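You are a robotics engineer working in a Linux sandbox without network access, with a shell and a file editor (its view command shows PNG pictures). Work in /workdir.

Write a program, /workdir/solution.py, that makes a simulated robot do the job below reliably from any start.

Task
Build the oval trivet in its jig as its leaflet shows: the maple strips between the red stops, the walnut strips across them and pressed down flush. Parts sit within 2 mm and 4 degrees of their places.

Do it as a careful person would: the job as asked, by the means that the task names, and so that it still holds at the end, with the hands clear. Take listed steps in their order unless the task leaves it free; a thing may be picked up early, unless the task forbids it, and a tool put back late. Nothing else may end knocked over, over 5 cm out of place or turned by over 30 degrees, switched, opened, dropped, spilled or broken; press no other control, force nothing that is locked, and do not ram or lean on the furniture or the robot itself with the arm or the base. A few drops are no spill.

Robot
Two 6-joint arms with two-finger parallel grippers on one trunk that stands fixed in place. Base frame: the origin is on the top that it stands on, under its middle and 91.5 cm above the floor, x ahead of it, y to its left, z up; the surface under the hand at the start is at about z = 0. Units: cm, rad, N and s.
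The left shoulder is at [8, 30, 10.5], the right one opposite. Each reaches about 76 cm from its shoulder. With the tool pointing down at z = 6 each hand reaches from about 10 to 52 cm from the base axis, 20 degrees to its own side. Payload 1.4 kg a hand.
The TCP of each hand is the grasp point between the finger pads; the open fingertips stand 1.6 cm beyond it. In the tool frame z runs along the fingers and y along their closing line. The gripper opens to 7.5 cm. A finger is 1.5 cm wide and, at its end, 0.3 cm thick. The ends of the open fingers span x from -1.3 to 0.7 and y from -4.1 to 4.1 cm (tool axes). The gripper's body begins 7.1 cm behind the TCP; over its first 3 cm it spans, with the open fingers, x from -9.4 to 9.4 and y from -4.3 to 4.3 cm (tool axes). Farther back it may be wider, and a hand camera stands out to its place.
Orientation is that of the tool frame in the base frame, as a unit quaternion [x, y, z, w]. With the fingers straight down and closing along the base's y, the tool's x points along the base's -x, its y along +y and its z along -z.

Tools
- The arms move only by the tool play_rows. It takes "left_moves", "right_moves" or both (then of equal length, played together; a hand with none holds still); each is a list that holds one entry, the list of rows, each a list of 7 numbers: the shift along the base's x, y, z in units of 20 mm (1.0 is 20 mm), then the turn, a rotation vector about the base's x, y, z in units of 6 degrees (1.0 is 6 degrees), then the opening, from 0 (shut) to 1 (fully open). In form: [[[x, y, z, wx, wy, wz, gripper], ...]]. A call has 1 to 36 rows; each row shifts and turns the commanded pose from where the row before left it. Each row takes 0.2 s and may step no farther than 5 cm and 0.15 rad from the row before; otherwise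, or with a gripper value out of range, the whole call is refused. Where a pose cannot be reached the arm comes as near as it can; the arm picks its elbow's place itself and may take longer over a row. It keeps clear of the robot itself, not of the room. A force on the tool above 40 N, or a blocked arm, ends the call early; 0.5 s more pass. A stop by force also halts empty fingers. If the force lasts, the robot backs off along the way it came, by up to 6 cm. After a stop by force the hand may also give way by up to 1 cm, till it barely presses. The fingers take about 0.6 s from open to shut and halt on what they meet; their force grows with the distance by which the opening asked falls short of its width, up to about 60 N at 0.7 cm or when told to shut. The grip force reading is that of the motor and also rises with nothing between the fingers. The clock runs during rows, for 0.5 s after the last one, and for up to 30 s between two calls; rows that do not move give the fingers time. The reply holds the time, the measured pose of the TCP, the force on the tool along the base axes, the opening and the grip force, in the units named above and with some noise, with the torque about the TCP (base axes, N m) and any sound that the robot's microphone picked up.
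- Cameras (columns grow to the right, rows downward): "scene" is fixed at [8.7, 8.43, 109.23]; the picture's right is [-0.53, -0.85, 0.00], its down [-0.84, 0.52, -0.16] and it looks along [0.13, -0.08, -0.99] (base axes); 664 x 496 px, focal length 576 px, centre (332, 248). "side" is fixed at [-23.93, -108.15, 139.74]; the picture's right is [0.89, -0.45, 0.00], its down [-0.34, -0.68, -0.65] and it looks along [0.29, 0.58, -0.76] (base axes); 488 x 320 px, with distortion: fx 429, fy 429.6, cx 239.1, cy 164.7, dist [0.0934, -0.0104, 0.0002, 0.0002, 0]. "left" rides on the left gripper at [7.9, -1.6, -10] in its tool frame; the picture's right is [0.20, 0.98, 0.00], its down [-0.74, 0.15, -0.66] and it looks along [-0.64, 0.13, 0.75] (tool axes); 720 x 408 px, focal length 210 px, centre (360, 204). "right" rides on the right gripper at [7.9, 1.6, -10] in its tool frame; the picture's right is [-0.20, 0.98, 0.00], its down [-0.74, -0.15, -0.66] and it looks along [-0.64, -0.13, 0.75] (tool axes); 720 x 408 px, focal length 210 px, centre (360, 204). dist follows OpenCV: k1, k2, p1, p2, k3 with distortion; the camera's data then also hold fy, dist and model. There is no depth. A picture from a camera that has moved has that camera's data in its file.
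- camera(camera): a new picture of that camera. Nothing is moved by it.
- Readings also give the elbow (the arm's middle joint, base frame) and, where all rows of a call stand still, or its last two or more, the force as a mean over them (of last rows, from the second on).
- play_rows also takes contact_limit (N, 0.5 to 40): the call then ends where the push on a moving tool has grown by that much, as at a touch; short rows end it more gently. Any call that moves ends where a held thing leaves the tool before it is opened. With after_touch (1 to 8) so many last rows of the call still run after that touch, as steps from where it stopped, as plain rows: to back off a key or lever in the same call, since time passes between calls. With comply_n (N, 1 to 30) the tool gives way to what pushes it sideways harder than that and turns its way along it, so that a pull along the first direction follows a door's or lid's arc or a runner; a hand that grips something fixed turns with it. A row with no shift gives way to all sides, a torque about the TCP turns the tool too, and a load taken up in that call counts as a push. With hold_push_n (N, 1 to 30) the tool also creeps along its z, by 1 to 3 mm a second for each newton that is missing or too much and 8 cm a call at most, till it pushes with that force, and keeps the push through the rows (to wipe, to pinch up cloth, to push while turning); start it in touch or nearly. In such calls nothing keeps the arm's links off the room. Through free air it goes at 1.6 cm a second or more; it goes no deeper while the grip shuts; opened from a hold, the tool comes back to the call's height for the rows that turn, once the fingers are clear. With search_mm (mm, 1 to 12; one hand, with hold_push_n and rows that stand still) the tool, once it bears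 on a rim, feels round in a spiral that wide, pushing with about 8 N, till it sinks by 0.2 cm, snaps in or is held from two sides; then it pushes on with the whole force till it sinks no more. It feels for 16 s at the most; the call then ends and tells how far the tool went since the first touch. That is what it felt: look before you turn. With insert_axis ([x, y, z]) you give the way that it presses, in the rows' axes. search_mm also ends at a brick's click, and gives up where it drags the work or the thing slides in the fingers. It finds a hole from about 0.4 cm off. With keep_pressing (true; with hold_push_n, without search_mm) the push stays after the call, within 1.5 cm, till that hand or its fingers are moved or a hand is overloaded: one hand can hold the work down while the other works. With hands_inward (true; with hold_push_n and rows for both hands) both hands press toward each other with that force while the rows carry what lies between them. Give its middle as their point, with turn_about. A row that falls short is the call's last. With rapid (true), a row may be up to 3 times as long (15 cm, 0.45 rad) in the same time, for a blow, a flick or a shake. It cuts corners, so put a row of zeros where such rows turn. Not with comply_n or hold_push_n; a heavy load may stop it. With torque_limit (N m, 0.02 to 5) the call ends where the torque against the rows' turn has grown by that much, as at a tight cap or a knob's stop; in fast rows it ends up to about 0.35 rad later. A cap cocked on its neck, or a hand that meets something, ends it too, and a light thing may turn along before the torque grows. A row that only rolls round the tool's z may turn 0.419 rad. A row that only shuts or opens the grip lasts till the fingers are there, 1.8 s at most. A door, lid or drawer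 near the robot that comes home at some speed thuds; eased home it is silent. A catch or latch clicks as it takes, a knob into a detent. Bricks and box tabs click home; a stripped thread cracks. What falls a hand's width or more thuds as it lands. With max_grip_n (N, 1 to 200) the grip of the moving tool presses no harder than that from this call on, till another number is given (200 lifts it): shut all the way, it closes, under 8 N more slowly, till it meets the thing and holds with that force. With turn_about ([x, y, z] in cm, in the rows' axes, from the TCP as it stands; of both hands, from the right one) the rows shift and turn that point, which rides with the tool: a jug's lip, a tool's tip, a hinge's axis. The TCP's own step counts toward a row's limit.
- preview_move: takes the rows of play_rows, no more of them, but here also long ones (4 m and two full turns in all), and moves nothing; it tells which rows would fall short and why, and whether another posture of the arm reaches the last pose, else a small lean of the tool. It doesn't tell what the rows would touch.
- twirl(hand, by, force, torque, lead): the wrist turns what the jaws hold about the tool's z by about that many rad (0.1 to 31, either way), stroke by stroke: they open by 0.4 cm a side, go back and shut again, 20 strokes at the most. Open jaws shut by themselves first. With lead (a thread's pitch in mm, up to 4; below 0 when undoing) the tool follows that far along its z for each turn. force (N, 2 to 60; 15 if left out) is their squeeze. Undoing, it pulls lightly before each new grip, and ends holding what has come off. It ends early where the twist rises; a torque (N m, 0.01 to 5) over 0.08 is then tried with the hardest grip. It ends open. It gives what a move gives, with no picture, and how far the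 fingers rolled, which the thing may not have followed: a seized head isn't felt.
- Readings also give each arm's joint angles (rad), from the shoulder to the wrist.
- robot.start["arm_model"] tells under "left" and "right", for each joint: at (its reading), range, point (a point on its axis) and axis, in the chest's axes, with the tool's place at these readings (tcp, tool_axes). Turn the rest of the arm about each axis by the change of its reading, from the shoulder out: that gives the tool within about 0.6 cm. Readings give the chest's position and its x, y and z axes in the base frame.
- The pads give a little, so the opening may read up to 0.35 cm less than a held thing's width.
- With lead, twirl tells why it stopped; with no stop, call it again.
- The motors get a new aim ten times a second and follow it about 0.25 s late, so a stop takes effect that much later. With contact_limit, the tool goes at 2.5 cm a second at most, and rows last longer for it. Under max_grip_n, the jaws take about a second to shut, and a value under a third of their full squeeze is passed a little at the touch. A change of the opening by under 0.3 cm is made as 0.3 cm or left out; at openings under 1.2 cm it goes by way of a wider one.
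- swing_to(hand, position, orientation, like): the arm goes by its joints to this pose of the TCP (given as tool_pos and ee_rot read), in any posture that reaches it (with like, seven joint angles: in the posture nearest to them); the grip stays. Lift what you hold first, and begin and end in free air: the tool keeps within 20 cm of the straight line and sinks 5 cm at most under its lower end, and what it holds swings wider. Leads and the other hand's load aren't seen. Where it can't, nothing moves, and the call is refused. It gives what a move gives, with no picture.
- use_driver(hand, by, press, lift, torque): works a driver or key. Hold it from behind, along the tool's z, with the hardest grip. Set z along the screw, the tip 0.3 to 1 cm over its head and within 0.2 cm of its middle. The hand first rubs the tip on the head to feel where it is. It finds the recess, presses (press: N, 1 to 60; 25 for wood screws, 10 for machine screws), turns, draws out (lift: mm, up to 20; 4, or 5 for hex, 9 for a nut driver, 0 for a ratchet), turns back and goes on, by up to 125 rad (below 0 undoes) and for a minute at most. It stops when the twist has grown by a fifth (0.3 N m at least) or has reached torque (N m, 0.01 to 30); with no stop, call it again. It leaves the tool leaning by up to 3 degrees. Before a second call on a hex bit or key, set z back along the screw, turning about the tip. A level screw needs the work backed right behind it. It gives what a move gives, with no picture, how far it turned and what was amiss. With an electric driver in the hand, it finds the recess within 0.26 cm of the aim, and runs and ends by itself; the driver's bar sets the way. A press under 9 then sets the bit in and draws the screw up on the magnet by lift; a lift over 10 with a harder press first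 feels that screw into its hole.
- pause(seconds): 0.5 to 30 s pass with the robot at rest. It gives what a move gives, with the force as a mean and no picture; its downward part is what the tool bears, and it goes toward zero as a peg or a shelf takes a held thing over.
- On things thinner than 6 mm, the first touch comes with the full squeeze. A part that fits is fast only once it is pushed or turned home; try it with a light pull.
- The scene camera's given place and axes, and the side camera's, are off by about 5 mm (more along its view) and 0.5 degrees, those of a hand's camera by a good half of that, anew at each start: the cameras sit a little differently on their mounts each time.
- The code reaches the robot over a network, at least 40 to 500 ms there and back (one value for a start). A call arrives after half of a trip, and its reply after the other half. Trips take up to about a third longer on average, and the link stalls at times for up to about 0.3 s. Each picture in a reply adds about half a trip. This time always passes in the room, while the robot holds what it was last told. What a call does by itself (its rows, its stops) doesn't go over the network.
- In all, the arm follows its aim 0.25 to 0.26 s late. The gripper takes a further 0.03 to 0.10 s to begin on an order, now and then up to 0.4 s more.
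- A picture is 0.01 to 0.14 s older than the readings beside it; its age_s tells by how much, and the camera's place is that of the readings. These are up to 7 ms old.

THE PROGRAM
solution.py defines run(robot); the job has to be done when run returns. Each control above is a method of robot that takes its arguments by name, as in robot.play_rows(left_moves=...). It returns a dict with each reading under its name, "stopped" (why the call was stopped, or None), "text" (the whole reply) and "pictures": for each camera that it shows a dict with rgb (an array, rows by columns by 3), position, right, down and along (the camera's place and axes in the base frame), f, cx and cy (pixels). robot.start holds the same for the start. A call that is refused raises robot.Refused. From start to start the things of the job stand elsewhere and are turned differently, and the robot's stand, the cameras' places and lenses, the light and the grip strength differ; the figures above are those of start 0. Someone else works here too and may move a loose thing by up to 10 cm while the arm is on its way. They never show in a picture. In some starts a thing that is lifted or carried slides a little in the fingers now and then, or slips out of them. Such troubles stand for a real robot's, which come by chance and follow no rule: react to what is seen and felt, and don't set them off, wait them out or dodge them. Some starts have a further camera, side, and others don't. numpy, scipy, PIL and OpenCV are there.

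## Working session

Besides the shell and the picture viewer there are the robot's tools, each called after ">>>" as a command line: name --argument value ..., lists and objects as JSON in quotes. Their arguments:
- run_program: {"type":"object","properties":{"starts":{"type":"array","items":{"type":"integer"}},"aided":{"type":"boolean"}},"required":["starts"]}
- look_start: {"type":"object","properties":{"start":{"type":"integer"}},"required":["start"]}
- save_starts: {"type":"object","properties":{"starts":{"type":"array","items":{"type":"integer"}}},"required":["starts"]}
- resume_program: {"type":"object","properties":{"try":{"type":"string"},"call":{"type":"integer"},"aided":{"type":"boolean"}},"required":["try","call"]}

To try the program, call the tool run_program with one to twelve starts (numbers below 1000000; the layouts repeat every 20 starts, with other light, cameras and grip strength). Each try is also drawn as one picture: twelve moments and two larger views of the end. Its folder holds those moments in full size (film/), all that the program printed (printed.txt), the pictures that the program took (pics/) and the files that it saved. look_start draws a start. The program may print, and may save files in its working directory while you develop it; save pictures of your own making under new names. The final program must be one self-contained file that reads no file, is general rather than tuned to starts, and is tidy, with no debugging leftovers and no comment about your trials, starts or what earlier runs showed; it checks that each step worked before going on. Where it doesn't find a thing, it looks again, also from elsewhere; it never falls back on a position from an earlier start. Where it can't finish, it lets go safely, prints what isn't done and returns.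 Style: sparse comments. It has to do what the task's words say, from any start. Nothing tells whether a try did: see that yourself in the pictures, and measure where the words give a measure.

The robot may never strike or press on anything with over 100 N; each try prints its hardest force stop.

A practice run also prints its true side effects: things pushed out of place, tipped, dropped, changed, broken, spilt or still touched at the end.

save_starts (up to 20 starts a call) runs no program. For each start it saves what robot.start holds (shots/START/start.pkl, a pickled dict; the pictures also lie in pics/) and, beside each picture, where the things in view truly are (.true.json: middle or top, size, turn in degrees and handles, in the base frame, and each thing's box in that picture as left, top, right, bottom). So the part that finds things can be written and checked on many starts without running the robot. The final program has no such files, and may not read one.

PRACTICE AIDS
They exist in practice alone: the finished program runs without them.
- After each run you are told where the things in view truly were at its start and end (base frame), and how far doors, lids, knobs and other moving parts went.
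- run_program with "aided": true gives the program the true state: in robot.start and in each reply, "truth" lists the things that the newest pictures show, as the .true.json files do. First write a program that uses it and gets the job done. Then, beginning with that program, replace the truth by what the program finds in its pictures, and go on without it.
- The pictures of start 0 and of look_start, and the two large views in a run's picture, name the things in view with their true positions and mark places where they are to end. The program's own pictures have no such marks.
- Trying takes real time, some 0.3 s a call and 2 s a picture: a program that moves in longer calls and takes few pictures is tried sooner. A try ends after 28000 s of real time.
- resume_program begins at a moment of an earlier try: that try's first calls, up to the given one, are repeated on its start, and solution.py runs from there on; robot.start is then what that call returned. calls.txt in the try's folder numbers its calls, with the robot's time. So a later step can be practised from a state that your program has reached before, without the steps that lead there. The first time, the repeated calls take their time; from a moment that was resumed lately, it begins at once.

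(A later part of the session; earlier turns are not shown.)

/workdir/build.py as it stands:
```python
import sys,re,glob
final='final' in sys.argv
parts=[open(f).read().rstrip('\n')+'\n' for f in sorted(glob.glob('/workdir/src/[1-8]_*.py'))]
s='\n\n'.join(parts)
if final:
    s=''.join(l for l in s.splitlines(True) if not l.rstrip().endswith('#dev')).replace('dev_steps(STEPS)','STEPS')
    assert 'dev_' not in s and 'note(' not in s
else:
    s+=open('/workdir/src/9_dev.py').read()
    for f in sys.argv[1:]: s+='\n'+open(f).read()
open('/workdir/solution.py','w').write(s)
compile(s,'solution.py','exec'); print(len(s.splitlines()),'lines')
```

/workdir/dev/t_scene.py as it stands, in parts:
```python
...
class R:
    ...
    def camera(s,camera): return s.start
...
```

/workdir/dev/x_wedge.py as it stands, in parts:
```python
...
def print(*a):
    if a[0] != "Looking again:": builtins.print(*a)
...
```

```bash
cd /workdir && sed -n 1,135p src/6_job.py; sed -n 215,400p src/6_job.py; sed -n 20,32p src/5_eyes.py; sed -n 186,236p src/5_eyes.py
```

```text
# ---------------------------------------------------------------- the job

CARRY = 8.0
SHAKE = np.array([0.25, 0.25, 1.2 * DEG])
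SHAKES = np.array([(1, 0, 1), (0, 1, -1), (-1, 0, 1), (0, -1, -1),
                   (1, 0, -1), (0, 1, 1), (-1, 0, -1), (0, -1, 1), (0, 0, 0)])
Grip = collections.namedtuple("Grip", "arm tool room")


class Job(Watch):
    def __init__(self, robot):
        super().__init__(robot)
        self.presses, self.random = 0, np.random.default_rng(0)

    def grips(self, strip, leans=(20, 10, 0, 30)):
        """The ways to take a strip, best first, or shuffled after repeated setbacks. `tool` is in the strip's frame."""
        choices = []
        for flip, along in itertools.product((np.eye(4), FLIP), strip.teeth):
            room = self.finger_room(strip, strip.T @ flip, along)
            end_unseen = max(along + strip.length / 2 - 8.5, 0) * (strip.wood == WALNUT)
            cost = abs(along + 1) / 3 + end_unseen + 12 * max(0.5 - room.min(), 0)
            for rank, lean in enumerate(leans):
                tool = flip @ tool_pose((along + (lean - 11) / 50, 0, strip.grip_level), 0, lean * DEG)
                choices.append((cost + rank + self.random.uniform(0, 3) * (self.setbacks // 2), tool, room))
        choices = [choice for choice in choices if choice[2].min() >= 0] or choices
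        for (_, tool, room), arm in itertools.product(sorted(choices, key=lambda c: c[0]), self.nearest(strip)):
            if arm.reaches(strip.T @ tool, raised(strip.T @ tool, max(CARRY - strip.T[2, 3], 2.5))):
                yield Grip(arm, tool, room.clip(0.15))

    def facing(self, arm, tool, goal):
        """The goal, or the goal turned end for end, to which an arm can bring a strip held at `tool`."""
        for T in (goal, goal @ FLIP):
            if arm.reaches(T @ tool, raised(T @ tool, CARRY - T[2, 3])):
                return T
        return None

    def take(self, strip, grip, least_match=0.35):
        """Steers the fingers round a strip and closes them."""
        arm, (plus, minus) = grip.arm, grip.room
        aim = grip.tool @ pose((0, (plus - minus) / 2, 0))
        note("take", arm.side, fmt(difference(grip.tool, tool_pose((0, 0, 0)))), grip.room)  #dev
        self.use(arm)
        self.travel(arm, raised(strip.T @ aim, 2.2), strip.size[1] + plus + minus)
        for height in (2.2, 0):
            for attempt in range(4):
                if attempt or not height:
                    arm.move(raised(strip.T @ aim, height), stride=1.0)
                view = self.look(arm, at=strip)
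                notch_off = scan([view], Body(strip.shape, strip.T), (PITCH, 0, 0), 2, margin=0.2)
                if notch_off or strip.match < least_match * (1 if height else 0.6):
                    raise Setback("the strip has moved")
                error = np.abs(difference(inv(strip.T) @ raised(arm.T, -height), aim))
                note("  take error", height, fmt(error), round(strip.match, 2))  #dev
                if error[1] < 0.5 * grip.room.min() and (height or error[0] < 0.25 and error[2] < 0.15):
                    break
                if not height and error[2] > (0.3 if attempt else 0.5):
                    raise Setback("the fingers can't get down beside the strip")
        arm.grip(0)
        note("  width", arm.width, "lag", fmt(arm.lag))  #dev
        if arm.width < 0.8 or abs(arm.width + 0.1 - strip.size[1]) > 0.3 and strip.roll % 1 == 0:
            raise Setback("the strip isn't between the fingers")
        off = difference(grip.tool @ inv(arm.T) @ strip.T, np.eye(4))
        arm.held, arm.hold = strip, inv(grip.tool) @ pose(off[:3] * (1, 0, 1), off[3:] * (0, 1, 0))
        self.loose.remove(strip)

    def carry(self, arm, T):
        """Lifts the held strip, and brings it level to a pose at carrying height above T."""
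        here = arm.T @ arm.hold
        level = pose((*here[:2, 3], max(CARRY, here[2, 3] + 1.5)), (0, 0, heading(here)))
        lift = [raised(arm.T, 1.0), level @ inv(arm.hold)] if here[2, 3] < 9 else []
        arm.move(*lift, raised(T, CARRY - T[2, 3]) @ inv(arm.hold), stride=3.0)
        self.look_held(arm)

    def look_held(self, arm):
        if arm.width < 0.6:
            raise Setback("the strip has slipped out")
        self.look(arm)

    def release(self, arm, room):
        """Opens the fingers, rises, and counts the strip as loose again."""
        strip = arm.held
        arm.move(arm.T, touching=True, wait=0)
        arm.grip(strip.size[1] + 1.2)
        strip.T, strip.slack, arm.held = arm.T @ arm.hold, room, None
        self.loose.append(strip)
        arm.move(raised(arm.T, 3.0), stride=1.0)

    def parking(self, arm):
        """A pose for the held strip on the board, if possible near an arm that can lay it, or else across the jig."""
        strip, usual = arm.held, tool_pose((-1.7, 0, 0), 0, 20 * DEG)
        arms = self.arms if strip.wood == MAPLE else self.arms[::-1]
        layers = [other for other in arms if self.facing(other, usual, self.goal(self.step)) is not None]
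        for margin, takers in ((2.4, layers), (1.7, layers + [arm])):
            spots = self.free_spots(strip, margin)
            for taker in takers:
                near = self.jig.T[:3, 3] + (0, 0.5 * taker.chain.points[0, 1], 0)
                for spot in sorted(spots, key=lambda T: norm(T[:3, 3] - near))[::3]:
                    T = self.facing(arm, inv(arm.hold), spot)
                    if T is not None and self.facing(taker, usual, spot) is not None:
                        return T
        for yaw in (0, 30, -30):
            self.settle(strip, apply(self.jig.T, (-3, 0, 0)), heading(self.jig.T) + yaw * DEG, ())
            T = self.facing(arm, inv(arm.hold), strip.T)
            if T is not None:
                return T
        raise Setback("there is no room to put the strip down")

    def put_down(self, arm):
        strip, T = arm.held, self.parking(arm)
        note("put down at", T[:3, 3].round(1), round(heading(T) / DEG))  #dev
        self.carry(arm, T)
        arm.move(raised(T, 0.8) @ inv(arm.hold), stride=1.5)
        self.look_held(arm)
        arm.move(raised(T, -0.3) @ inv(arm.hold), stride=0.4, touching=True)
        self.release(arm, LYING)
        self.settle(strip, strip.T[:3, 3], heading(strip.T), self.loose)

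    def meeting(self, strip, grip):
        """How one hand can offer a strip to the other in mid-air, a quarter turn nearer upright.

        Returns the taker, the giver's pose, the turn, and where along the strip the taker should grip."""
        taker = self.arms[grip.arm is self.arms[0]]
        side = np.sign(taker.chain.points[0, 1])
        middle = np.array([34, 7 * side, 14])
        for turns, flip in itertools.product((1, -1), (np.eye(4), FLIP)):
            T = pose(middle, (0, 0, taker.chain.bearing(middle))) @ flip @ quarter(turns) @ grip.tool
            ahead = apply(flip @ grip.tool, TIP)[0]
            if (strip.roll + turns) % 4 != 2 and ahead > 1 and T[1, 2] * side > 0 and grip.arm.reaches(T):
                return taker, T, turns, min(strip.teeth, key=lambda tooth: abs(ahead - 2 * PITCH - tooth))
        return None

    def turn_over(self, strip):
        """Gives a strip a quarter turn about its length by passing it from one hand to the other."""
        for grip in self.grips(strip, leans=(0, 10, 20)):
            meeting = self.meeting(strip, grip)
    def steer(self, arm, goal):
        """Looks at the held strip over its goal in the jig's frame, and returns how far off it is."""
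        self.look_held(arm)
        if self.jig.match < 0.42:
            raise Setback("the jig is not where it was seen")
        return arm.held.miss(self.jig.T @ goal)

    def hover(self, arm, goal):
        for _ in range(4):
            arm.move(self.jig.T @ goal @ inv(arm.hold), stride=1.0)
            miss = self.steer(arm, goal)
            note("  hover miss", miss.round(2), dev_truth(self, arm, self.jig.T @ goal))  #dev
            if (np.abs(miss) < (0.13, 0.15, 0.15, 0.3, 0.3)).all():
                return

    def lay(self, arm, goal):
        """Lowers the held strip into its stops or notches, easing it in under light pressure, and lets go."""
        self.carry(arm, self.jig.T @ goal)
        walnut = arm.held.wood == WALNUT
        clear, low, deep, limits = (2.2, 0.35, 0.42, (0.65, 0.75, 0.95)) if walnut else (1.0, 0.15, 0.33, (0.33,) * 3)
        for shallow in limits:
            self.hover(arm, raised(goal, clear))
            nudge, height, shakes = np.zeros(3), low, [np.zeros(3)]
            for enough in (deep, deep, shallow, shallow, shallow):
                aims = [pose((x, y, height), (0, 0, yaw)) for x, y, yaw in nudge + shakes]
                arm.move(*(self.jig.T @ goal @ aim @ inv(arm.hold) for aim in aims), stride=0.6, touching=True)
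                miss = self.steer(arm, goal)
                note("  down", miss.round(2), "lag", fmt(arm.lag), arm.force, dev_truth(self, arm, self.jig.T @ goal))  #dev
                if miss[3:].mean() < enough and miss[3:].max() < enough + 0.4 * walnut:
                    return self.release(arm, LANDED)
                if np.abs(miss[:3]).max() > 0.7:
                    break
                off = miss[0], miss[1:3].mean(), (miss[2] - miss[1]) / arm.held.length
                nudge = np.clip(nudge - off, -2 * SHAKE, 2 * SHAKE)
                height, shakes = miss[3:].mean() - 0.4, SHAKE * SHAKES
            arm.move(raised(arm.T, clear + 0.3 - miss[3:].mean()), stride=1.0)
        raise Setback("the strip won't go in")

    def press(self, arm, strip, goal):
        """Presses a walnut strip down, at its middle or near its higher end."""
        a, b = strip.miss(goal)[3:]
        along = 0 if abs(a - b) < 0.3 else np.sign(b - a) * (strip.length / 2 - 3)
        self.touch([arm, *self.arms], goal @ pose((along, 0, HIGH / 2)), 0.7 - max(a + b, 0) / 2)
        self.presses, strip.slack = self.presses + 1, LANDED

    def sits(self, strip, step, height=0.3):
        miss = np.abs(strip.miss(self.goal(step)))
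        note("  sits?", strip.miss(self.goal(step)).round(2), round(strip.match, 2), dev_truth(self, None, self.goal(step)))  #dev
        return not strip.roll and miss[0] < 0.3 and miss[1:3].max() < 0.25 and miss[3:].max() < height

    def fetch(self, strip, step):
        """Takes an upright strip and lays it in its place, or first moves it to where that can be done."""
        for grip in self.grips(strip):
            goal = self.facing(grip.arm, grip.tool, self.goal(step))
            if goal is not None and abs(apply(grip.tool, TIP)[0]) < strip.length / 2 - 1.2:
                goal = inv(self.jig.T) @ goal
                self.take(strip, grip)
                return self.lay(grip.arm, goal)
        self.shift(strip)

    def advance(self, step):
        """Looks at a step's strip, or first at any other that is in the way, and does the next thing that it needs."""
        goal = self.goal(step)
        alike = [s for s in self.loose if (s.wood, s.length) == step[:2]]
        strays = [s for s in self.loose if s not in alike and s.slack is not LANDED and self.on_jig(s)]
        if not alike:
            raise Setback("the strip was not found")
        strip = min(strays or alike, key=lambda s: norm(s.T[:2, 3] - goal[:2, 3]) - 20 * s.T[2, 3])
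        laid = strip.slack is LANDED
        arm = self.inspect(strip, goal)
        if strays:
            if self.on_jig(strip):
                self.make_room(strip)
                self.shift(strip)
        elif self.sits(strip, step) and (strip.wood == MAPLE or self.presses):
            self.loose.remove(strip)
            self.record(self.done + [step])
            self.presses = self.setbacks = 0
        elif strip.wood == WALNUT and self.presses < 3 and self.sits(strip, step, 1.2):
            self.press(arm, strip, goal)
        elif laid:
            raise Setback("the strip doesn't sit in its place")
        else:
            self.presses = 0
            self.make_room(strip)
            if strip.roll % 1:
                self.shift(strip)
            elif strip.roll:
                self.turn_over(strip)
            else:
                self.fetch(strip, step)

    def audit(self):
        """Looks over the uppermost layer; any strip that no longer sits in its place counts as loose again."""
        top = WALNUT if any(step[0] == WALNUT for step in self.done) else MAPLE
        laid = {step: Strip(*step[:2], self.goal(step)) for step in self.done if step[0] == top}
        middle = Strip(*STEPS[0][:2], self.goal(STEPS[0]))
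        arm, view = self.observe(middle, self.nearest(list(laid.values())[-1]), height=9.0, turns=(45, 25, 0))
        bodies = [Body(strip.shape, self.goal(step), LANDED) for step, strip in laid.items()]
        self.record([step for step in self.done if step not in laid])
        view.set_backdrop(list(self.models(arm).values()))
        fit([view], bodies)
        dev_draw(view, bodies, "x")  #dev
        for (step, strip), body in zip(laid.items(), bodies):
            strip.T, strip.slack, strip.match = body.T, LANDED, body.match
            if body.samples < 25 or self.sits(strip, step, 0.4) and body.match > 0.4:
                self.record(self.done + [step])
            else:
                note("AUDIT flags", step)  #dev
                self.loose.append(strip)

    def recover(self):
        """Empties the hands and finds everything anew, from other viewpoints each time."""
        for arm in self.arms:
            if arm.held:
                arm.grip(0)
                if arm.width > 0.6:
                    self.locate_jig([self.scene_view((0, 0))])
                    arm.bias.stale |= self.setbacks > 1
                    self.put_down(arm)
                arm.held = None
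            elif arm.opening < 1:
                arm.grip(3.0)
        if self.setbacks % 3 == 0 and self.setbacks:
            self.survey(list(self.hand_views()))
        else:
            self.survey_scene([(25, 25)] * (self.setbacks % 3 == 2) + [(55, 0), (0, 55)])

    def build(self):
        """Works through the leaflet. What is laid is checked again after each layer and each setback."""
        tries, lost, checked = collections.Counter(), True, None
        while tries[self.step] < 40:
            step = self.step
            tries[step] += 1
            try:
                if lost:
                    self.recover()
                    lost, checked = False, None
                elif checked is None or checked != self.done and step in (STEPS[len(MAPLE_ROWS)], None):
                    if self.done:
                        self.audit()
                    checked = self.done
                elif step is None:
                    return True
                else:
                    note("STEP", step)  #dev
                    self.advance(step)
            except (Setback, ValueError, cv2.error) as problem:
                note("SETBACK", problem, "" if isinstance(problem, Setback) else "Error " + traceback.format_exc())  #dev
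                print("Looking again:", problem)
                self.setbacks, lost = self.setbacks + 1, True
        return False

    def withdraw(self):
        """Sets down whatever is still held, and takes both hands out of the way."""
        for arm in self.arms:
            try:
                if arm.held:
                    arm.move(raised(arm.T, BOARD_TOP + 1 - arm.tip[2]), stride=0.5, touching=True)
                    self.release(arm, LEANING)
                self.park(arm)
            except Setback as problem:
                print(f"The {arm.side} hand can't withdraw: {problem}")


def run(robot):
    robot = dev_robot(robot)  #dev
    job = Job(robot)
    if not job.build():
        missing = [f"{length} cm {'maple' if wood == MAPLE else 'walnut'} in row {row:+g}"
                   for wood, length, row in STEPS if (wood, length, row) not in job.done]
        print("Not done:", ", ".join(missing) or "the last check of the trivet")
    job.withdraw()
        return self.arms if side > 0 else self.arms[::-1]

    def travel(self, arm, T, opening=None):
        """Up, across and down to a pose."""
        near = norm(apply(T, TIP)[:2] - arm.tip[:2]) < 1
        lift = [] if near else [raised(P, max(8 - apply(P, TIP)[2], 0)) for P in (arm.T, T)]
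        arm.move(*lift, T, opening=opening)

    def park(self, arm):
        if not arm.parked:
            self.travel(arm, self.rest(arm))
            arm.parked = True

        fit([view], bodies, spread, (6, 4, 3, 2, 2))
        return sum(b.match * b.samples for b in standing) / (sum(b.samples for b in standing) + 1)

    def look(self, arm, at=None):
        """Takes a picture and updates the hand's pose and the strips in view.

        If it looks at one strip, all else becomes the returned view's backdrop."""
        view, spread = arm.view()
        bodies = self.models(arm)
        models = list(bodies.values())
        arm.grey = view.classify(models, arm.grey)
        start, tries = [thing.T for thing in [view] + models], []
        for widen in (2, 8):
            quality = self.align(view, models, widen * spread, widen > 2 or np.trace(spread[:3, :3]) > 0.4 ** 2)
            tries.append((quality, [dict(vars(thing)) for thing in [view] + models]))
            for thing, T in zip([view] + models, start):
                thing.T = T
            if quality > 0.6:
                break
        quality, states = max(tries, key=lambda x: x[0])
        jump = difference(inv(start[0]) @ states[0]["T"], np.eye(4))
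        if quality < 0.3 or jump @ inv(spread) @ jump > 100:
            note("    lost", fmt(jump), round(jump @ inv(spread) @ jump), [round(x[0], 2) for x in tries])  #dev
            raise Setback("the bench is not as it was seen")
        for thing, state in zip([view] + models, states):
            vars(thing).update(state)
        dev_look(self, arm, view, bodies, start[0], spread, [round(x[0], 2) for x in tries] + [f'chi{jump @ inv(spread) @ jump:.0f}'])  #dev
        arm.learn(view)
        for strip in self.loose:
            strip.match = bodies[strip].match
            if strip.match > 0.45 and bodies[strip].samples > 40:
                strip.T = bodies[strip].T
        if arm.held:
            self.track_held(arm, view, bodies[arm.held], models)
        if at:
            view.set_backdrop([body for key, body in self.models(arm).items() if key is not at])
        return view

    def track_held(self, arm, view, body, models):
        """Follows a strip that has slid in the fingers."""
        view.set_backdrop([other for other in models if other is not body])
        kept, slid = (Body(body.shape, view.T @ body.T, room) for room in (HELD, SLID))
        about = frame(arm.tip, slid.T[:3, :3])
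        slid.T = search([view], [slid], about, slack(0.7, 0.03, 0.4, 0.5, 6, 0.5)) @ slid.T
        scores = compare([view], [kept, slid])
        note("  slid?", round(kept.match, 2), round(slid.match, 2), round(scores[1] - scores[0], 2), fmt(difference(inv(kept.T) @ slid.T, np.eye(4))))  #dev
        best = slid if scores[1] > scores[0] + 0.15 else kept
        arm.hold = inv(arm.T) @ best.T
        arm.held.T, arm.held.match = best.T, best.match

    def calibrate(self, arm):
```

```bash
cd /workdir && python3 - <<'E'
from PIL import Image
d='runs/031_start619/pics/'
out=Image.new('RGB',(1440,816))
for k,n in enumerate((191,193,195,197)):
    i=Image.open(d+f'{n}_right.png').convert('RGB').point(lambda v:min(255,int(v*1.5)))
    out.paste(i.resize((720,408)),(720*(k%2),408*(k//2)))
out.save('dev/view_619b.png')
E
```

```text
(no output)
```

View /workdir/dev/view_619b.png

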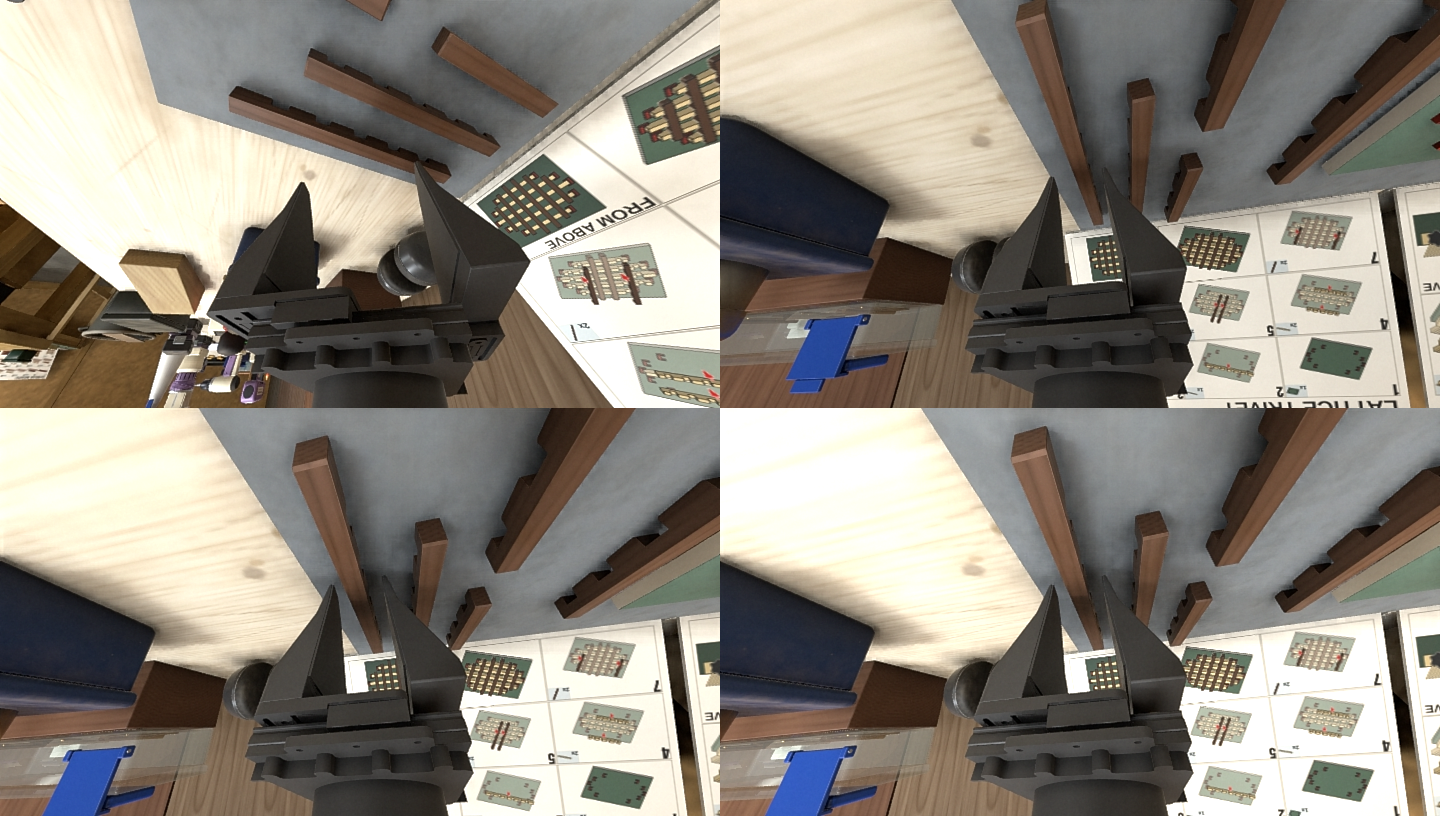

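```bash
cd /workdir && cp solution.py solution_final_031.py && cat > solution.py <<'E'
def show(tag, robot):
    r = robot.camera(camera="right")
    s = robot.camera(camera="side") if "side" in robot.start.get("pictures", {}) else None
    t = r.get("truth", [])
    print(tag, r["right_tool_pos"], r["right_grip_width"], r["right_grasp_force"])
    for k in t:
        if "walnut" in str(k.get("name", k)):
            print("   ", {a: k[a] for a in k if a in ("name", "middle", "turn", "turned", "size", "top")})


def run(robot):
    show("gripped", robot)
    r = robot.play_rows(right_moves=[[[0, 0, 0.5, 0, 0, 0, 0]] + [[0, 0, 1.25, 0, 0, 0, 0]] * 2])
    print(r["stopped"])
    show("lifted", robot)
    for k in range(4):
        r = robot.play_rows(right_moves=[[[0, 1.0, 0, 0, 0, 0, 0]] * 3])
        print(r["stopped"])
        show(f"across {k}", robot)
E
sed -n 1,200p src/4*.py | grep -n "def move" -A48
```

```text
(no output)
```

>>> resume_program --try "031_start619" --call 168 --aided true

```text
start 619: the program crashed; ended at 329 s after 1 calls; force stops 0; side effects: trivet up2 is still touched; picture: runs/032_start619/film.png
truly, at the start (base frame, cm): short notched maple strip middle [23.8, 21.0, 2.1], turned 0.0 degrees; medium notched maple strip middle [31.0, 29.8, 2.1], turned 0.0 degrees; long notched maple strip middle [31.0, 12.2, 2.1], turned 0.0 degrees; medium notched maple strip middle [32.0, 16.6, 2.1], turned 0.0 degrees; short notched maple strip middle [36.0, 25.4, 2.1], turned 0.0 degrees; short notched walnut strip middle [23.5, -31.0, 2.1], turned 0.0 degrees; medium notched walnut strip middle [29.0, -22.2, 2.1], turned 0.0 degrees; long notched walnut strip middle [31.0, -39.8, 2.1], turned 0.0 degrees; long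 notched walnut strip middle [32.5, -26.6, 2.1], turned 0.0 degrees; medium notched walnut strip middle [34.0, -35.4, 2.1], turned 0.0 degrees; short notched walnut strip middle [38.0, -31.0, 2.1], turned 0.0 degrees; trivet leaflet middle [58.1, -25.0, 13.3], turned -90.0 degrees; featherboard leaflet middle [58.1, 19.0, 13.3], turned -90.0 degrees; grey kit board middle [31.0, -5.0, 0.6], turned -90.0 degrees; trivet jig middle [27.5, -5.0, 2.2], turned -90.0 degrees; ear defenders middle [53.0, -56.6, 4.1], turned -90.0 degrees
truly, at the end (base frame, cm): short notched maple strip middle [34.3, -5.0, 3.5], turned -90.0 degrees; medium notched maple strip middle [24.1, -5.0, 3.5], turned -90.0 degrees; long notched maple strip middle [27.5, -5.0, 3.5], turned -90.0 degrees; medium notched maple strip middle [30.9, -5.0, 3.5], turned -90.0 degrees; short notched maple strip middle [20.7, -5.0, 3.5], turned -90.0 degrees; short notched walnut strip middle [23.5, -31.0, 2.1], turned 0.0 degrees; medium notched walnut strip middle [29.0, -22.2, 2.1], turned 0.0 degrees; long notched walnut strip middle [31.0, -39.8, 2.1], turned 0.0 degrees; long notched walnut strip middle [27.5, -3.3, 3.5], turned 0.0 degrees; medium notched walnut strip middle [34.0, -35.4, 2.1], turned 0.0 degrees; short notched walnut strip middle [38.0, -31.0, 2.1], turned 0.0 degrees; ear defenders middle [53.0, -56.6, 4.1], turned -90.0 degrees; dowel box middle [27.0, -69.1, 3.0], turned -96.0 degrees; dowel box lid middle [27.0, -69.1, 6.8], turned -96.0 degrees; steel bench weight middle [27.0, -69.1, 10.1], turned -90.0 degrees; featherboard leaflet middle [58.1, 19.0, 13.3], turned -90.0 degrees
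Traceback (most recent call last):
  File "solution.py", line 12, in run
    show("gripped", robot)
    ~~~~^^^^^^^^^^^^^^^^^^
  File "solution.py", line 5, in show
    print(tag, r["right_tool_pos"], r["right_grip_width"], r["right_grasp_force"])
               ~^^^^^^^^^^^^^^^^^^
KeyError: 'right_tool_pos'
```

```bash
cd /workdir && cat > solution.py <<'E'
def show(tag, robot, r):
    c = robot.camera(camera="right")
    print(tag, r.get("stopped"), r.get("right_tool_pos"), r.get("right_grip_width"), r.get("right_grasp_force"))
    for k in c.get("truth", []):
        if "long notched walnut" in str(k):
            print("   ", str(k)[:170])


def run(robot):
    show("gripped", robot, robot.start)
    r = robot.play_rows(right_moves=[[[0, 0, 0.5, 0, 0, 0, 0]] + [[0, 0, 1.25, 0, 0, 0, 0]] * 2])
    show("lifted", robot, r)
    for k in range(4):
        r = robot.play_rows(right_moves=[[[0, 1.0, 0, 0, 0, 0, 0]] * 3])
        show(f"across {k}", robot, r)
E
grep -n "def move" -A44 src/*.py | cut -d- -f3- | cut -c1-130 | head -70
```

```text
src/1_model.py:60:def moved(T, step):
    out = pose(turn=step[3:]) @ T
    out[:3, 3] = T[:3, 3] + step[:3]
    return out


def leverage(r):
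    """Takes a small shift and turn at one point to those at a point r from it."""
    return np.block([[np.eye(3), np.cross(np.eye(3), r).T], [np.zeros((3, 3)), np.eye(3)]])


def raised(T, by):
    return pose((0, 0, by)) @ T


def quarter(turns):
    return pose(turn=(turns * np.pi / 2, 0, 0))


def heading(T):
    return np.arctan2(T[1, 0], T[0, 0])


def tool_pose(tip, yaw=0.0, pitch=0.0):
    """The fingertips at `tip`, the camera facing `yaw` and the fingers leaning forward by `pitch`."""
    return pose(tip, (0, 0, yaw)) @ pose(turn=(0, np.pi - pitch, 0)) @ pose(-TIP)


# ---------------------------------------------------------------- shapes

class Shape:
    """A solid given by its faces (corners counter-clockwise from outside) and their materials."""

    def __init__(self, faces):
        corners = [np.array(c, float) for c, _ in faces]
        self.material = np.array([m for _, m in faces])
        normal = np.array([np.cross(c, np.roll(c, -1, 0)).sum(0) for c in corners])
        self.normal = normal / norm(normal, axis=1, keepdims=True)
        self.start = np.vstack(corners)
        self.end = np.vstack([np.roll(c, -1, 0) for c in corners])
        self.face = np.repeat(np.arange(len(faces)), [len(c) for c in corners])
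        self.cuts = np.r_[0, np.cumsum([len(c) for c in corners])]


def stack(levels, material):

src/3_arm.py:155:    def move(self, *path, opening=None, stride=4.0, wait=2, touching=False):
        """Moves through the poses. Unless a touch is meant, a stop is a setback."""
        self.opening = self.opening if opening is None else opening
        goals = [moved(self.to_reading(T), self.lead) for T in path]
        steps = [step for A, B in zip([self.sent] + goals, goals) for step in self.leg(A, B, stride)]
        steps += [np.zeros(6)] * wait
        self.parked = False
        for first in range(0, len(steps), 36):
            part = steps[first:first + 36]
            rows = [[*map(float, step / ([2] * 3 + [6 * DEG] * 3)), float(self.opening / OPEN)] for step in part]
            try:
                reply = self.robot.play_rows(**{self.side + "_moves": [rows]})
            except self.robot.Refused as refusal:
                raise Setback(f"a move was refused: {refusal}")
            self.read(reply)
            dev_sound(reply)  #dev
            if reply["stopped"] or "out of reach" in reply["text"]:
                note("STOPPED", self.side, reply["stopped"], [l for l in reply["text"].split("\n") if "reach" in l])  #dev
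                self.sent = moved(self.reading, self.lead)
                if touching:
                    return
                raise Setback(reply["stopped"] or "out of reach")
            for step in part:
                self.sent = moved(self.sent, step)
```

>>> resume_program --try "031_start619" --call 168 --aided true

```text
start 619: the program ran to its end; ended at 335 s after 11 calls; force stops 0; side effects: trivet up2 is still touched; picture: runs/033_start619/film.png
truly, at the start (base frame, cm): short notched maple strip middle [23.8, 21.0, 2.1], turned 0.0 degrees; medium notched maple strip middle [31.0, 29.8, 2.1], turned 0.0 degrees; long notched maple strip middle [31.0, 12.2, 2.1], turned 0.0 degrees; medium notched maple strip middle [32.0, 16.6, 2.1], turned 0.0 degrees; short notched maple strip middle [36.0, 25.4, 2.1], turned 0.0 degrees; short notched walnut strip middle [23.5, -31.0, 2.1], turned 0.0 degrees; medium notched walnut strip middle [29.0, -22.2, 2.1], turned 0.0 degrees; long notched walnut strip middle [31.0, -39.8, 2.1], turned 0.0 degrees; long notched walnut strip middle [32.5, -26.6, 2.1], turned 0.0 degrees; medium notched walnut strip middle [34.0, -35.4, 2.1], turned 0.0 degrees; short notched walnut strip middle [38.0, -31.0, 2.1], turned 0.0 degrees; trivet leaflet middle [58.1, -25.0, 13.3], turned -90.0 degrees; featherboard leaflet middle [58.1, 19.0, 13.3], turned -90.0 degrees; grey kit board middle [31.0, -5.0, 0.6], turned -90.0 degrees; trivet jig middle [27.5, -5.0, 2.2], turned -90.0 degrees; ear defenders middle [53.0, -56.6, 4.1], turned -90.0 degrees
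truly, at the end (base frame, cm): short notched maple strip middle [34.3, -5.0, 3.5], turned -90.0 degrees; medium notched maple strip middle [24.1, -5.0, 3.5], turned -90.0 degrees; long notched maple strip middle [27.5, -5.0, 3.5], turned -90.0 degrees; medium notched maple strip middle [30.9, -5.0, 3.5], turned -90.0 degrees; short notched maple strip middle [20.7, -5.0, 3.5], turned -90.0 degrees; short notched walnut strip middle [23.5, -31.0, 2.1], turned 0.0 degrees; medium notched walnut strip middle [29.0, -22.2, 2.1], turned 0.0 degrees; long notched walnut strip middle [30.6, -19.4, 7.3], turned -1.0 degrees; long notched walnut strip middle [27.5, -3.3, 3.5], turned 0.0 degrees; medium notched walnut strip middle [34.0, -35.4, 2.1], turned 0.0 degrees; short notched walnut strip middle [38.0, -31.0, 2.1], turned 0.0 degrees; trivet jig middle [27.5, -5.0, 2.2], turned -90.0 degrees; grey kit board middle [31.0, -5.0, 0.6], turned -90.0 degrees; trivet leaflet middle [58.1, -25.0, 13.3], turned -90.0 degrees; featherboard leaflet middle [58.1, 19.0, 13.3], turned -90.0 degrees; ear defenders middle [53.0, -56.6, 4.1], turned -90.0 degrees
gripped None [28.74, -41.36, 5.08] 1.12 52.8
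    {'name': 'long notched walnut strip', 'centre': [31.0, -39.8, 2.1], 'size': [20.0, 1.2, 1.8], 'yaw': 0.0, 'tilt': 0, 'foot_top_z': [1.2, 3.0]}
    {'name': 'long notched walnut strip', 'centre': [27.5, -3.3, 3.5], 'size': [20.0, 1.2, 1.8], 'yaw': 0.0, 'tilt': 0, 'foot_top_z': [2.6, 4.4]}
lifted None [28.68, -41.38, 11.08] 1.06 53.2
    {'name': 'long notched walnut strip', 'centre': [30.8, -39.8, 6.9], 'size': [20.0, 1.2, 1.8], 'yaw': 0.0, 'tilt': 15, 'foot_top_z': [3.5, 10.3]}
    {'name': 'long notched walnut strip', 'centre': [27.5, -3.3, 3.5], 'size': [20.0, 1.2, 1.8], 'yaw': 0.0, 'tilt': 0, 'foot_top_z': [2.6, 4.4]}
across 0 None [28.69, -35.39, 11.08] 1.06 53.5
    {'name': 'long notched walnut strip', 'centre': [30.5, -34.7, 6.9], 'size': [20.0, 1.2, 1.8], 'yaw': 0.0, 'tilt': 15, 'foot_top_z': [3.4, 10.4]}
    {'name': 'long notched walnut strip', 'centre': [27.5, -3.3, 3.5], 'size': [20.0, 1.2, 1.8], 'yaw': 0.0, 'tilt': 0, 'foot_top_z': [2.6, 4.4]}
across 1 None [28.54, -29.35, 11.02] 1.06 53.2
    {'name': 'long notched walnut strip', 'centre': [30.2, -29.7, 6.9], 'size': [20.0, 1.2, 1.8], 'yaw': 0.0, 'tilt': 16, 'foot_top_z': [3.3, 10.4]}
    {'name': 'long notched walnut strip', 'centre': [27.5, -3.3, 3.5], 'size': [20.0, 1.2, 1.8], 'yaw': 0.0, 'tilt': 0, 'foot_top_z': [2.6, 4.4]}
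across 2 None [28.53, -23.26, 11.01] 1.06 52.8
    {'name': 'long notched walnut strip', 'centre': [30.3, -24.6, 7.0], 'size': [20.0, 1.2, 1.8], 'yaw': -1.0, 'tilt': 16, 'foot_top_z': [3.6, 10.5]}
    {'name': 'long notched walnut strip', 'centre': [27.5, -3.3, 3.5], 'size': [20.0, 1.2, 1.8], 'yaw': 0.0, 'tilt': 0, 'foot_top_z': [2.6, 4.4]}
across 3 None [28.55, -17.28, 11.02] 1.06 52.4
    {'name': 'long notched walnut strip', 'centre': [30.6, -19.4, 7.3], 'size': [20.0, 1.2, 1.8], 'yaw': -1.0, 'tilt': 16, 'foot_top_z': [3.9, 10.6]}
    {'name': 'long notched walnut strip', 'centre': [27.5, -3.3, 3.5], 'size': [20.0, 1.2, 1.8], 'yaw': 0.0, 'tilt': 0, 'foot_top_z': [2.6, 4.4]}
```

```bash
cd /workdir && python3 build.py final && md5sum solution.py; grep -n "^HELD\|^SLID\|^LANDED\|^LYING\|^LEANING\|def slack" -A2 src/*.py | cut -c1-170; grep -n "^def search" -A26 src/*.py | cut -d- -f3- | cut -c1-130; grep -n "^def compare" -A16 src/*.py | cut -d- -f3- | cut -c1-130; sed -n 170,181p src/5_eyes.py; grep -n "carry(\|look_held(" src/*.py; grep -n "grip_level" -B1 -A4 src/[1-4]*.py | head -30; ls runs/033_start619/pics
```

```text
1574 lines
a394eeba6f18e437ed79922a64da8bf0  solution.py
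src/1_model.py:177:def slack(x, y, z, roll, pitch, yaw):
src/1_model.py-178-    """The covariance of a pose that may be off by so many cm and degrees in its own axes."""
src/1_model.py-179-    return np.diag([x, y, z, roll * DEG, pitch * DEG, yaw * DEG]) ** 2
--
src/1_model.py:187:LYING = slack(0.3, 0.3, 0.01, 0.2, 0.05, 2)
src/1_model.py:188:LEANING = slack(0.3, 0.3, 0.3, 6, 2, 2)
src/1_model.py-189-CAUGHT = slack(0.3, 0.3, 0.5, 10, 3, 2)
src/1_model.py:190:LANDED = slack(0.15, 0.15, 0.4, 1, 2, 1)
src/1_model.py:191:HELD = slack(0.1, 0.03, 0.06, 0.3, 0.4, 0.3)
src/1_model.py:192:SLID = slack(0.3, 0.04, 0.2, 0.7, 2, 0.5)
src/1_model.py-193-FLIP = pose(turn=(0, 0, np.pi))
src/1_model.py-194-
src/2_vision.py:256:def search(views, bodies, T, spread):
    """The motion, drawn from a spread about frame T, that best lays the standing bodies on their colours."""
    clouds = [(view, likeness, apply(inv(T), P), weights)
              for view in views for likeness, P, weights in view.clouds(bodies)]
    random, mean, cloud = np.random.default_rng(0), np.zeros(6), spread
    for blur in (6, 4, 3, 2, 1.5, 1, 1):
        steps = random.multivariate_normal(mean, cloud, 400)
        score = -0.004 * (steps @ inv(spread) * steps).sum(1)
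        for view, likeness, P, weights in clouds:
            Q = apply(inv(view.T) @ T, P + steps[:, None, :3] + np.cross(steps[:, None, 3:], P))
            score += sample(cv2.GaussianBlur(likeness, (0, 0), blur), view.pixels(Q)) @ weights
        best = steps[np.argsort(-score)[:30]]
        mean, cloud = best.mean(0), 1.3 * np.cov(best.T) + 0.002 * spread
    return T @ pose(mean[:3], mean[3:]) @ inv(T)


CELL = 0.25


def plan_points(T, box, z):
    """World points of a grid over the box (x0, x1, y0, y1) of frame T, rows along x."""
    X, Y = np.meshgrid(np.arange(box[0], box[1], CELL), np.arange(box[2], box[3], CELL), indexing="ij")
    return apply(T, np.stack([X, Y, np.full_like(X, z)], -1))


def find_jig(view):
    """The jig's pose, from the pattern of red stops on green."""
src/2_vision.py:238:def compare(views, rivals):
    """Fits rival models of one thing, and scores them by their edges and colours."""
    for body in rivals:
        fit(views, [body])
    return np.array([body.match for body in rivals]) - 0.5 * np.mean([view.misfits(rivals) for view in views], 0)


def scan(views, body, step, count, margin=0.02):
    """Shifts a model by up to `count` steps either way, to where it explains the pictures best. Returns if it moved."""
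    counts = np.arange(-count, count + 1)
    tries = [Body(body.shape, body.T @ pose(shift)) for shift in np.outer(counts, step)]
    misfits = np.mean([view.misfits(tries) for view in views], 0)
    if step[0] == PITCH: note("  pitches", (misfits - misfits[count]).round(2))  #dev
    best = np.argmin(misfits + margin * (counts != 0))
    body.T = tries[best].T
    return best != count

    def models(self, arm):
        """Bodies for all that a hand camera may see."""
        bodies = {strip: Body(strip.shape, strip.T, strip.slack) for strip in self.loose}
        if arm.held:
            bodies[arm.held] = Body(arm.held.shape, inv(arm.mount) @ arm.hold, HELD, rides=True)
        for other in self.arms:
            if other is not arm and other.held:
                bodies["other hand"] = Body(HAND, inv(arm.T @ arm.mount) @ other.T, rides=True)
        fingers = Body(finger_shape(arm.held.size[1] if arm.held else arm.width), inv(arm.mount), rides=True)
        return {**bodies, "board": self.board, "jig": self.jig, "fingers": fingers}

    def align(self, view, bodies, spread, coarse):
src/6_job.py:66:    def carry(self, arm, T):
src/6_job.py:72:        self.look_held(arm)
src/6_job.py:74:    def look_held(self, arm):
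src/6_job.py:111:        self.carry(arm, T)
src/6_job.py:113:        self.look_held(arm)
src/6_job.py:217:        self.look_held(arm)
src/6_job.py:232:        self.carry(arm, self.jig.T @ goal)
src/1_model.py-222-    @property
src/1_model.py:223:    def grip_level(self):
src/1_model.py-224-        """The fingertips' height over its middle; an upright walnut is held high, clear of the maple."""
src/1_model.py-225-        if self.roll % 1:
src/1_model.py-226-            return -0.3
src/1_model.py-227-        return self.size[2] / 2 - (1.2 if self.wood == MAPLE and self.roll % 2 == 0 else 0.75)
--
src/4_bench.py-58-        x, y = np.meshgrid([-1.0, -0.4, 0.3, 1.0, 1.6], np.arange(0.1, 2.7, 0.1), indexing="ij")
src/4_bench.py:59:        z, room = strip.grip_level + np.maximum(x - 1, 0), []
src/4_bench.py-60-        for side in (1, -1):
src/4_bench.py-61-            points = apply(T, np.stack([along + x, side * (strip.size[1] / 2 + y), z], -1))
src/4_bench.py-62-            blocked = self.ground(points, [strip]) > points[..., 2] - 0.05
src/4_bench.py-63-            room.append((y[blocked].min(initial=2.6) - 0.6) / 2)
202_right.json
202_right.png
204_right.json
204_right.png
206_right.json
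206_right.png
208_right.json
208_right.png
210_right.json
210_right.png
212_right.json
212_right.png
```

```bash
cd /workdir && grep -h "slid?" runs/02[0-9]_*/printed.txt | head -3; python3 - <<'E'
import glob,re
rows=[]
for f in sorted(glob.glob('runs/0[12][0-9]_*/printed.txt')):
    for l in open(f):
        if 'slid?' in l:
            n=[float(x) for x in re.findall(r'-?\d+\.?\d*',l.split('slid?')[1])]
            if len(n)>=9 and n[2]>0.15: rows.append((f.split('/')[1],n))
print(len(rows))
big=[r for r in rows if abs(r[1][7])>4]
print(len(big))
for r in big[:40]: print(r)
E
```

```text
0
0
```

```bash
cd /workdir && ls runs/026_start205; find runs -maxdepth 2 -name "*.txt" -o -maxdepth 2 -name "*.log" | sed 's#.*/##' | sort | uniq -c; cat dev/events.sh; cat src/9_dev.py | head -90; cat build.py | head -40; ls dev
```

```text
calls.txt
film
film.png
log.pkl
log.txt
ov
pics
printed.txt
solution.py
    104 calls.txt
     83 log.txt
    108 printed.txt
#!/bin/bash
for d in "$@"; do echo == $d $(tail -1 runs/$d/log.txt); grep "INJECTED\|SETBACK\|STOPPED\|put down\|  truth\|^ *[0-9]* drag\|on lattice\|AUDIT\|jig moved\|Error" runs/$d/log.txt | grep -v "SETBACK \(inj\|stopped\|out of\)" | sed -E 's/ [lms][mw]:\[[^]]*(2\.1|3\.5)\]@-?[0-9]+\/0//g' | awk '/truth/{k=$0; sub(/^ *[0-9]+ */,"",k); if(k==p||k=="truth")next; p=k} {print}' | sed -e 's/; the commanded.*//; s/(the readings.*//; s/hand out of reach, approached as far as the arm can//; s/INJECTED DROP/DROP/; s/ [0-9]* of [0-9]* \[.*//' | cut -c1-150; done

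import os, pickle, time, traceback
DEV = dict(n=0, truth=None, t=0, draw=True, replay=False)
def fmt(d):
    d = np.asarray(d); return "[" + " ".join(f"{x:.2f}" for x in d[:3]) + " | " + " ".join(f"{x / DEG:.1f}" for x in d[3:]) + "]"
def note(*a):
    line = f"{DEV['n']:3d} " + " ".join(str(x) for x in a)
    if DEV['replay']: print(line)
    else:
        with open("log.txt", "a") as f: f.write(line + "\n")
def dev_sound(reply):
    for l in reply["text"].split("\n"):
        if not l.startswith(("t:", "left", "right", "chest", "stop", "truth")): note("TEXT", l[:150])
def dev_steps(s): return s
class DevRobot:
    def __init__(s, robot):
        s.r = robot; s.start = robot.start; s.Refused = robot.Refused; s.keep("start", robot.start)
    def keep(s, name, reply):
        if reply.get("truth"): DEV['truth'] = reply["truth"]
        out = dict(reply); out["pictures"] = {k: {**p, "rgb": cv2.imencode(".png", np.asarray(p["rgb"]), [cv2.IMWRITE_PNG_COMPRESSION, 1])[1]} for k, p in reply.get("pictures", {}).items()}
        with open("log.pkl", "ab") as f: pickle.dump((name, out), f)
    def __getattr__(s, name):
        def call(**kw):
            DEV['n'] += 1; reply = getattr(s.r, name)(**kw); s.keep(name, reply); return reply
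        return call
def dev_robot(robot):
    return robot if DEV['replay'] else DevRobot(robot)
def dev_things():
    T = DEV['truth']
    if T is None: return []
    return T["things"] if isinstance(T, dict) else T
def dev_truth(job, arm, goal):
    things = dev_things(); jig = [t for t in things if "jig" in t["name"]]
    if jig: DEV['jig'] = np.array(jig[0]["centre"]) * (1, 1, 0)
    if not things or 'jig' not in DEV: return ""
    g = apply(inv(job.jig.T), goal[:3, 3]) + DEV['jig']
    t = min((t for t in things if "strip" in t["name"] and ("maple" in t["name"]) == (abs(goal[0, 0]) < .5)), key=lambda t: np.linalg.norm(np.array(t["centre"]) - g), default=None)
    return "" if t is None else f"TRUE {(np.array(t['centre']) - g).round(2)} yaw {t['yaw']} tilt {t['tilt']}"
def dev_plan(plan, unknown):
    DEV.setdefault('plans', []).append(np.dstack([unknown * 120, plan * 255, plan * 255]).astype('u1')[::-1, ::-1])
    if len(DEV['plans']) == 2:
        os.makedirs("ov", exist_ok=True); cv2.imwrite(f"ov/{DEV['n']:03d}_plan.png", np.vstack(DEV.pop('plans')))
def dev_survey(job):
    note("survey kit", job.jig.T[:2, 3].round(2), round(heading(job.jig.T) / DEG), *(f"{s.length}:{apply(inv(job.jig.T), s.T[:3, 3]).round(1)}@{(heading(s.T) / DEG + 90) % 180 - 90:.0f}" for s in job.loose))
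def dev_draw(view, models, name, zoom=1.5):
    if not DEV['draw']: return
    im = cv2.resize(((view.rgb[..., ::-1] / 255) ** 0.75 * 255).astype('u1'), None, fx=zoom, fy=zoom, interpolation=cv2.INTER_CUBIC)
    D = Drawing(view, models)
    for i, b in enumerate(models):
        P = D.outline(i)[0]
        col = (0, 255, 255) if b.rides else (255, 255, 0) if b.slack is None else (255, 0, 255)
        for u, v in (view.pixels(P) + .5) * zoom - .5: im[int(round(v)), int(round(u))] = col
    cv2.putText(im, str(DEV['n']), (4, 14), 0, 0.5, (0, 255, 255), 1)
    os.makedirs("ov", exist_ok=True); cv2.imwrite(f"ov/{DEV['n']:03d}_{name}.jpg", im, [cv2.IMWRITE_JPEG_QUALITY, 92, cv2.IMWRITE_JPEG_SAMPLING_FACTOR, cv2.IMWRITE_JPEG_SAMPLING_FACTOR_444])
def dev_look(job, arm, view, bodies, before, spread, tries):
    d = difference(view.T @ inv(arm.mount), before @ inv(arm.mount))
    ms = " ".join(f"{k if isinstance(k, str) else ('H' if k is arm.held else '') + str(int(k.length))}:{b.match:.2f}/{b.samples}" for k, b in bodies.items() if b.samples > 60 or b.rides)
    note("    look", arm.side[0], fmt(d), f"sd {np.sqrt(np.trace(spread[:3, :3])):.2f}", *tries, ms, *(["hold", fmt(difference(arm.mount @ bodies[arm.held].T, arm.hold))] if arm.held else []))
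    if 'looks' in DEV: DEV['looks'][DEV['n']] = (view, view.T.copy(), {k: Body(b.shape, b.T.copy(), b.slack, b.rides) for k, b in bodies.items()}, spread, before, arm.held)
    if DEV['draw']: dev_draw(view, list(bodies.values()), arm.side)
_run = run
def run(robot):
    t = time.process_time()
    try: _run(robot)
    except Exception:
        if DEV['replay']: raise
        note(traceback.format_exc()); print(traceback.format_exc()[-400:])
    note("cpu", round(time.process_time() - t))
Arm.lag = property(lambda self: difference(self.sent, self.reading) - self.lead)
import sys,re,glob
final='final' in sys.argv
parts=[open(f).read().rstrip('\n')+'\n' for f in sorted(glob.glob('/workdir/src/[1-8]_*.py'))]
s='\n\n'.join(parts)
if final:
    s=''.join(l for l in s.splitlines(True) if not l.rstrip().endswith('#dev')).replace('dev_steps(STEPS)','STEPS')
    assert 'dev_' not in s and 'note(' not in s
else:
    s+=open('/workdir/src/9_dev.py').read()
    for f in sys.argv[1:]: s+='\n'+open(f).read()
open('/workdir/solution.py','w').write(s)
compile(s,'solution.py','exec'); print(len(s.splitlines()),'lines')
brief.sh
calls.py
col.py
core0.py
evalset.py
events.sh
fing.py
fing2.py
geo.py
geo2.py
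mkinsp.py
mkset.py
replay.py
sol7.py
sub.py
t_board.py
t_board2.py
t_down.py
t_end.py
t_fing.py
t_fing2.py
t_geo.py
t_held.py
t_insp.py
t_jig.py
t_looks.py
t_meet.py
t_park.py
t_park2.py
t_pitch.py
t_reach.py
t_scene.py
t_self.py
t_self2.py
t_slide.py
truth.py
view_619.png
view_619b.png
x_board.py
x_dither.py
x_drop.py
x_jig.py
x_preview.py
x_roll.py
x_seek.py
x_two.py
x_wedge.py
```

```bash
cd /workdir && python3 - <<'E'
from PIL import Image
d='runs/033_start619/pics/'
out=Image.new('RGB',(1440,408))
for k,n in enumerate((202,204)):
    i=Image.open(d+f'{n}_right.png').convert('RGB').point(lambda v:min(255,int(v*1.5)))
    out.paste(i.resize((720,408)),(720*(k%2),408*(k//2)))
out.save('dev/view_619c.png')
E
```

```text
(no output)
```

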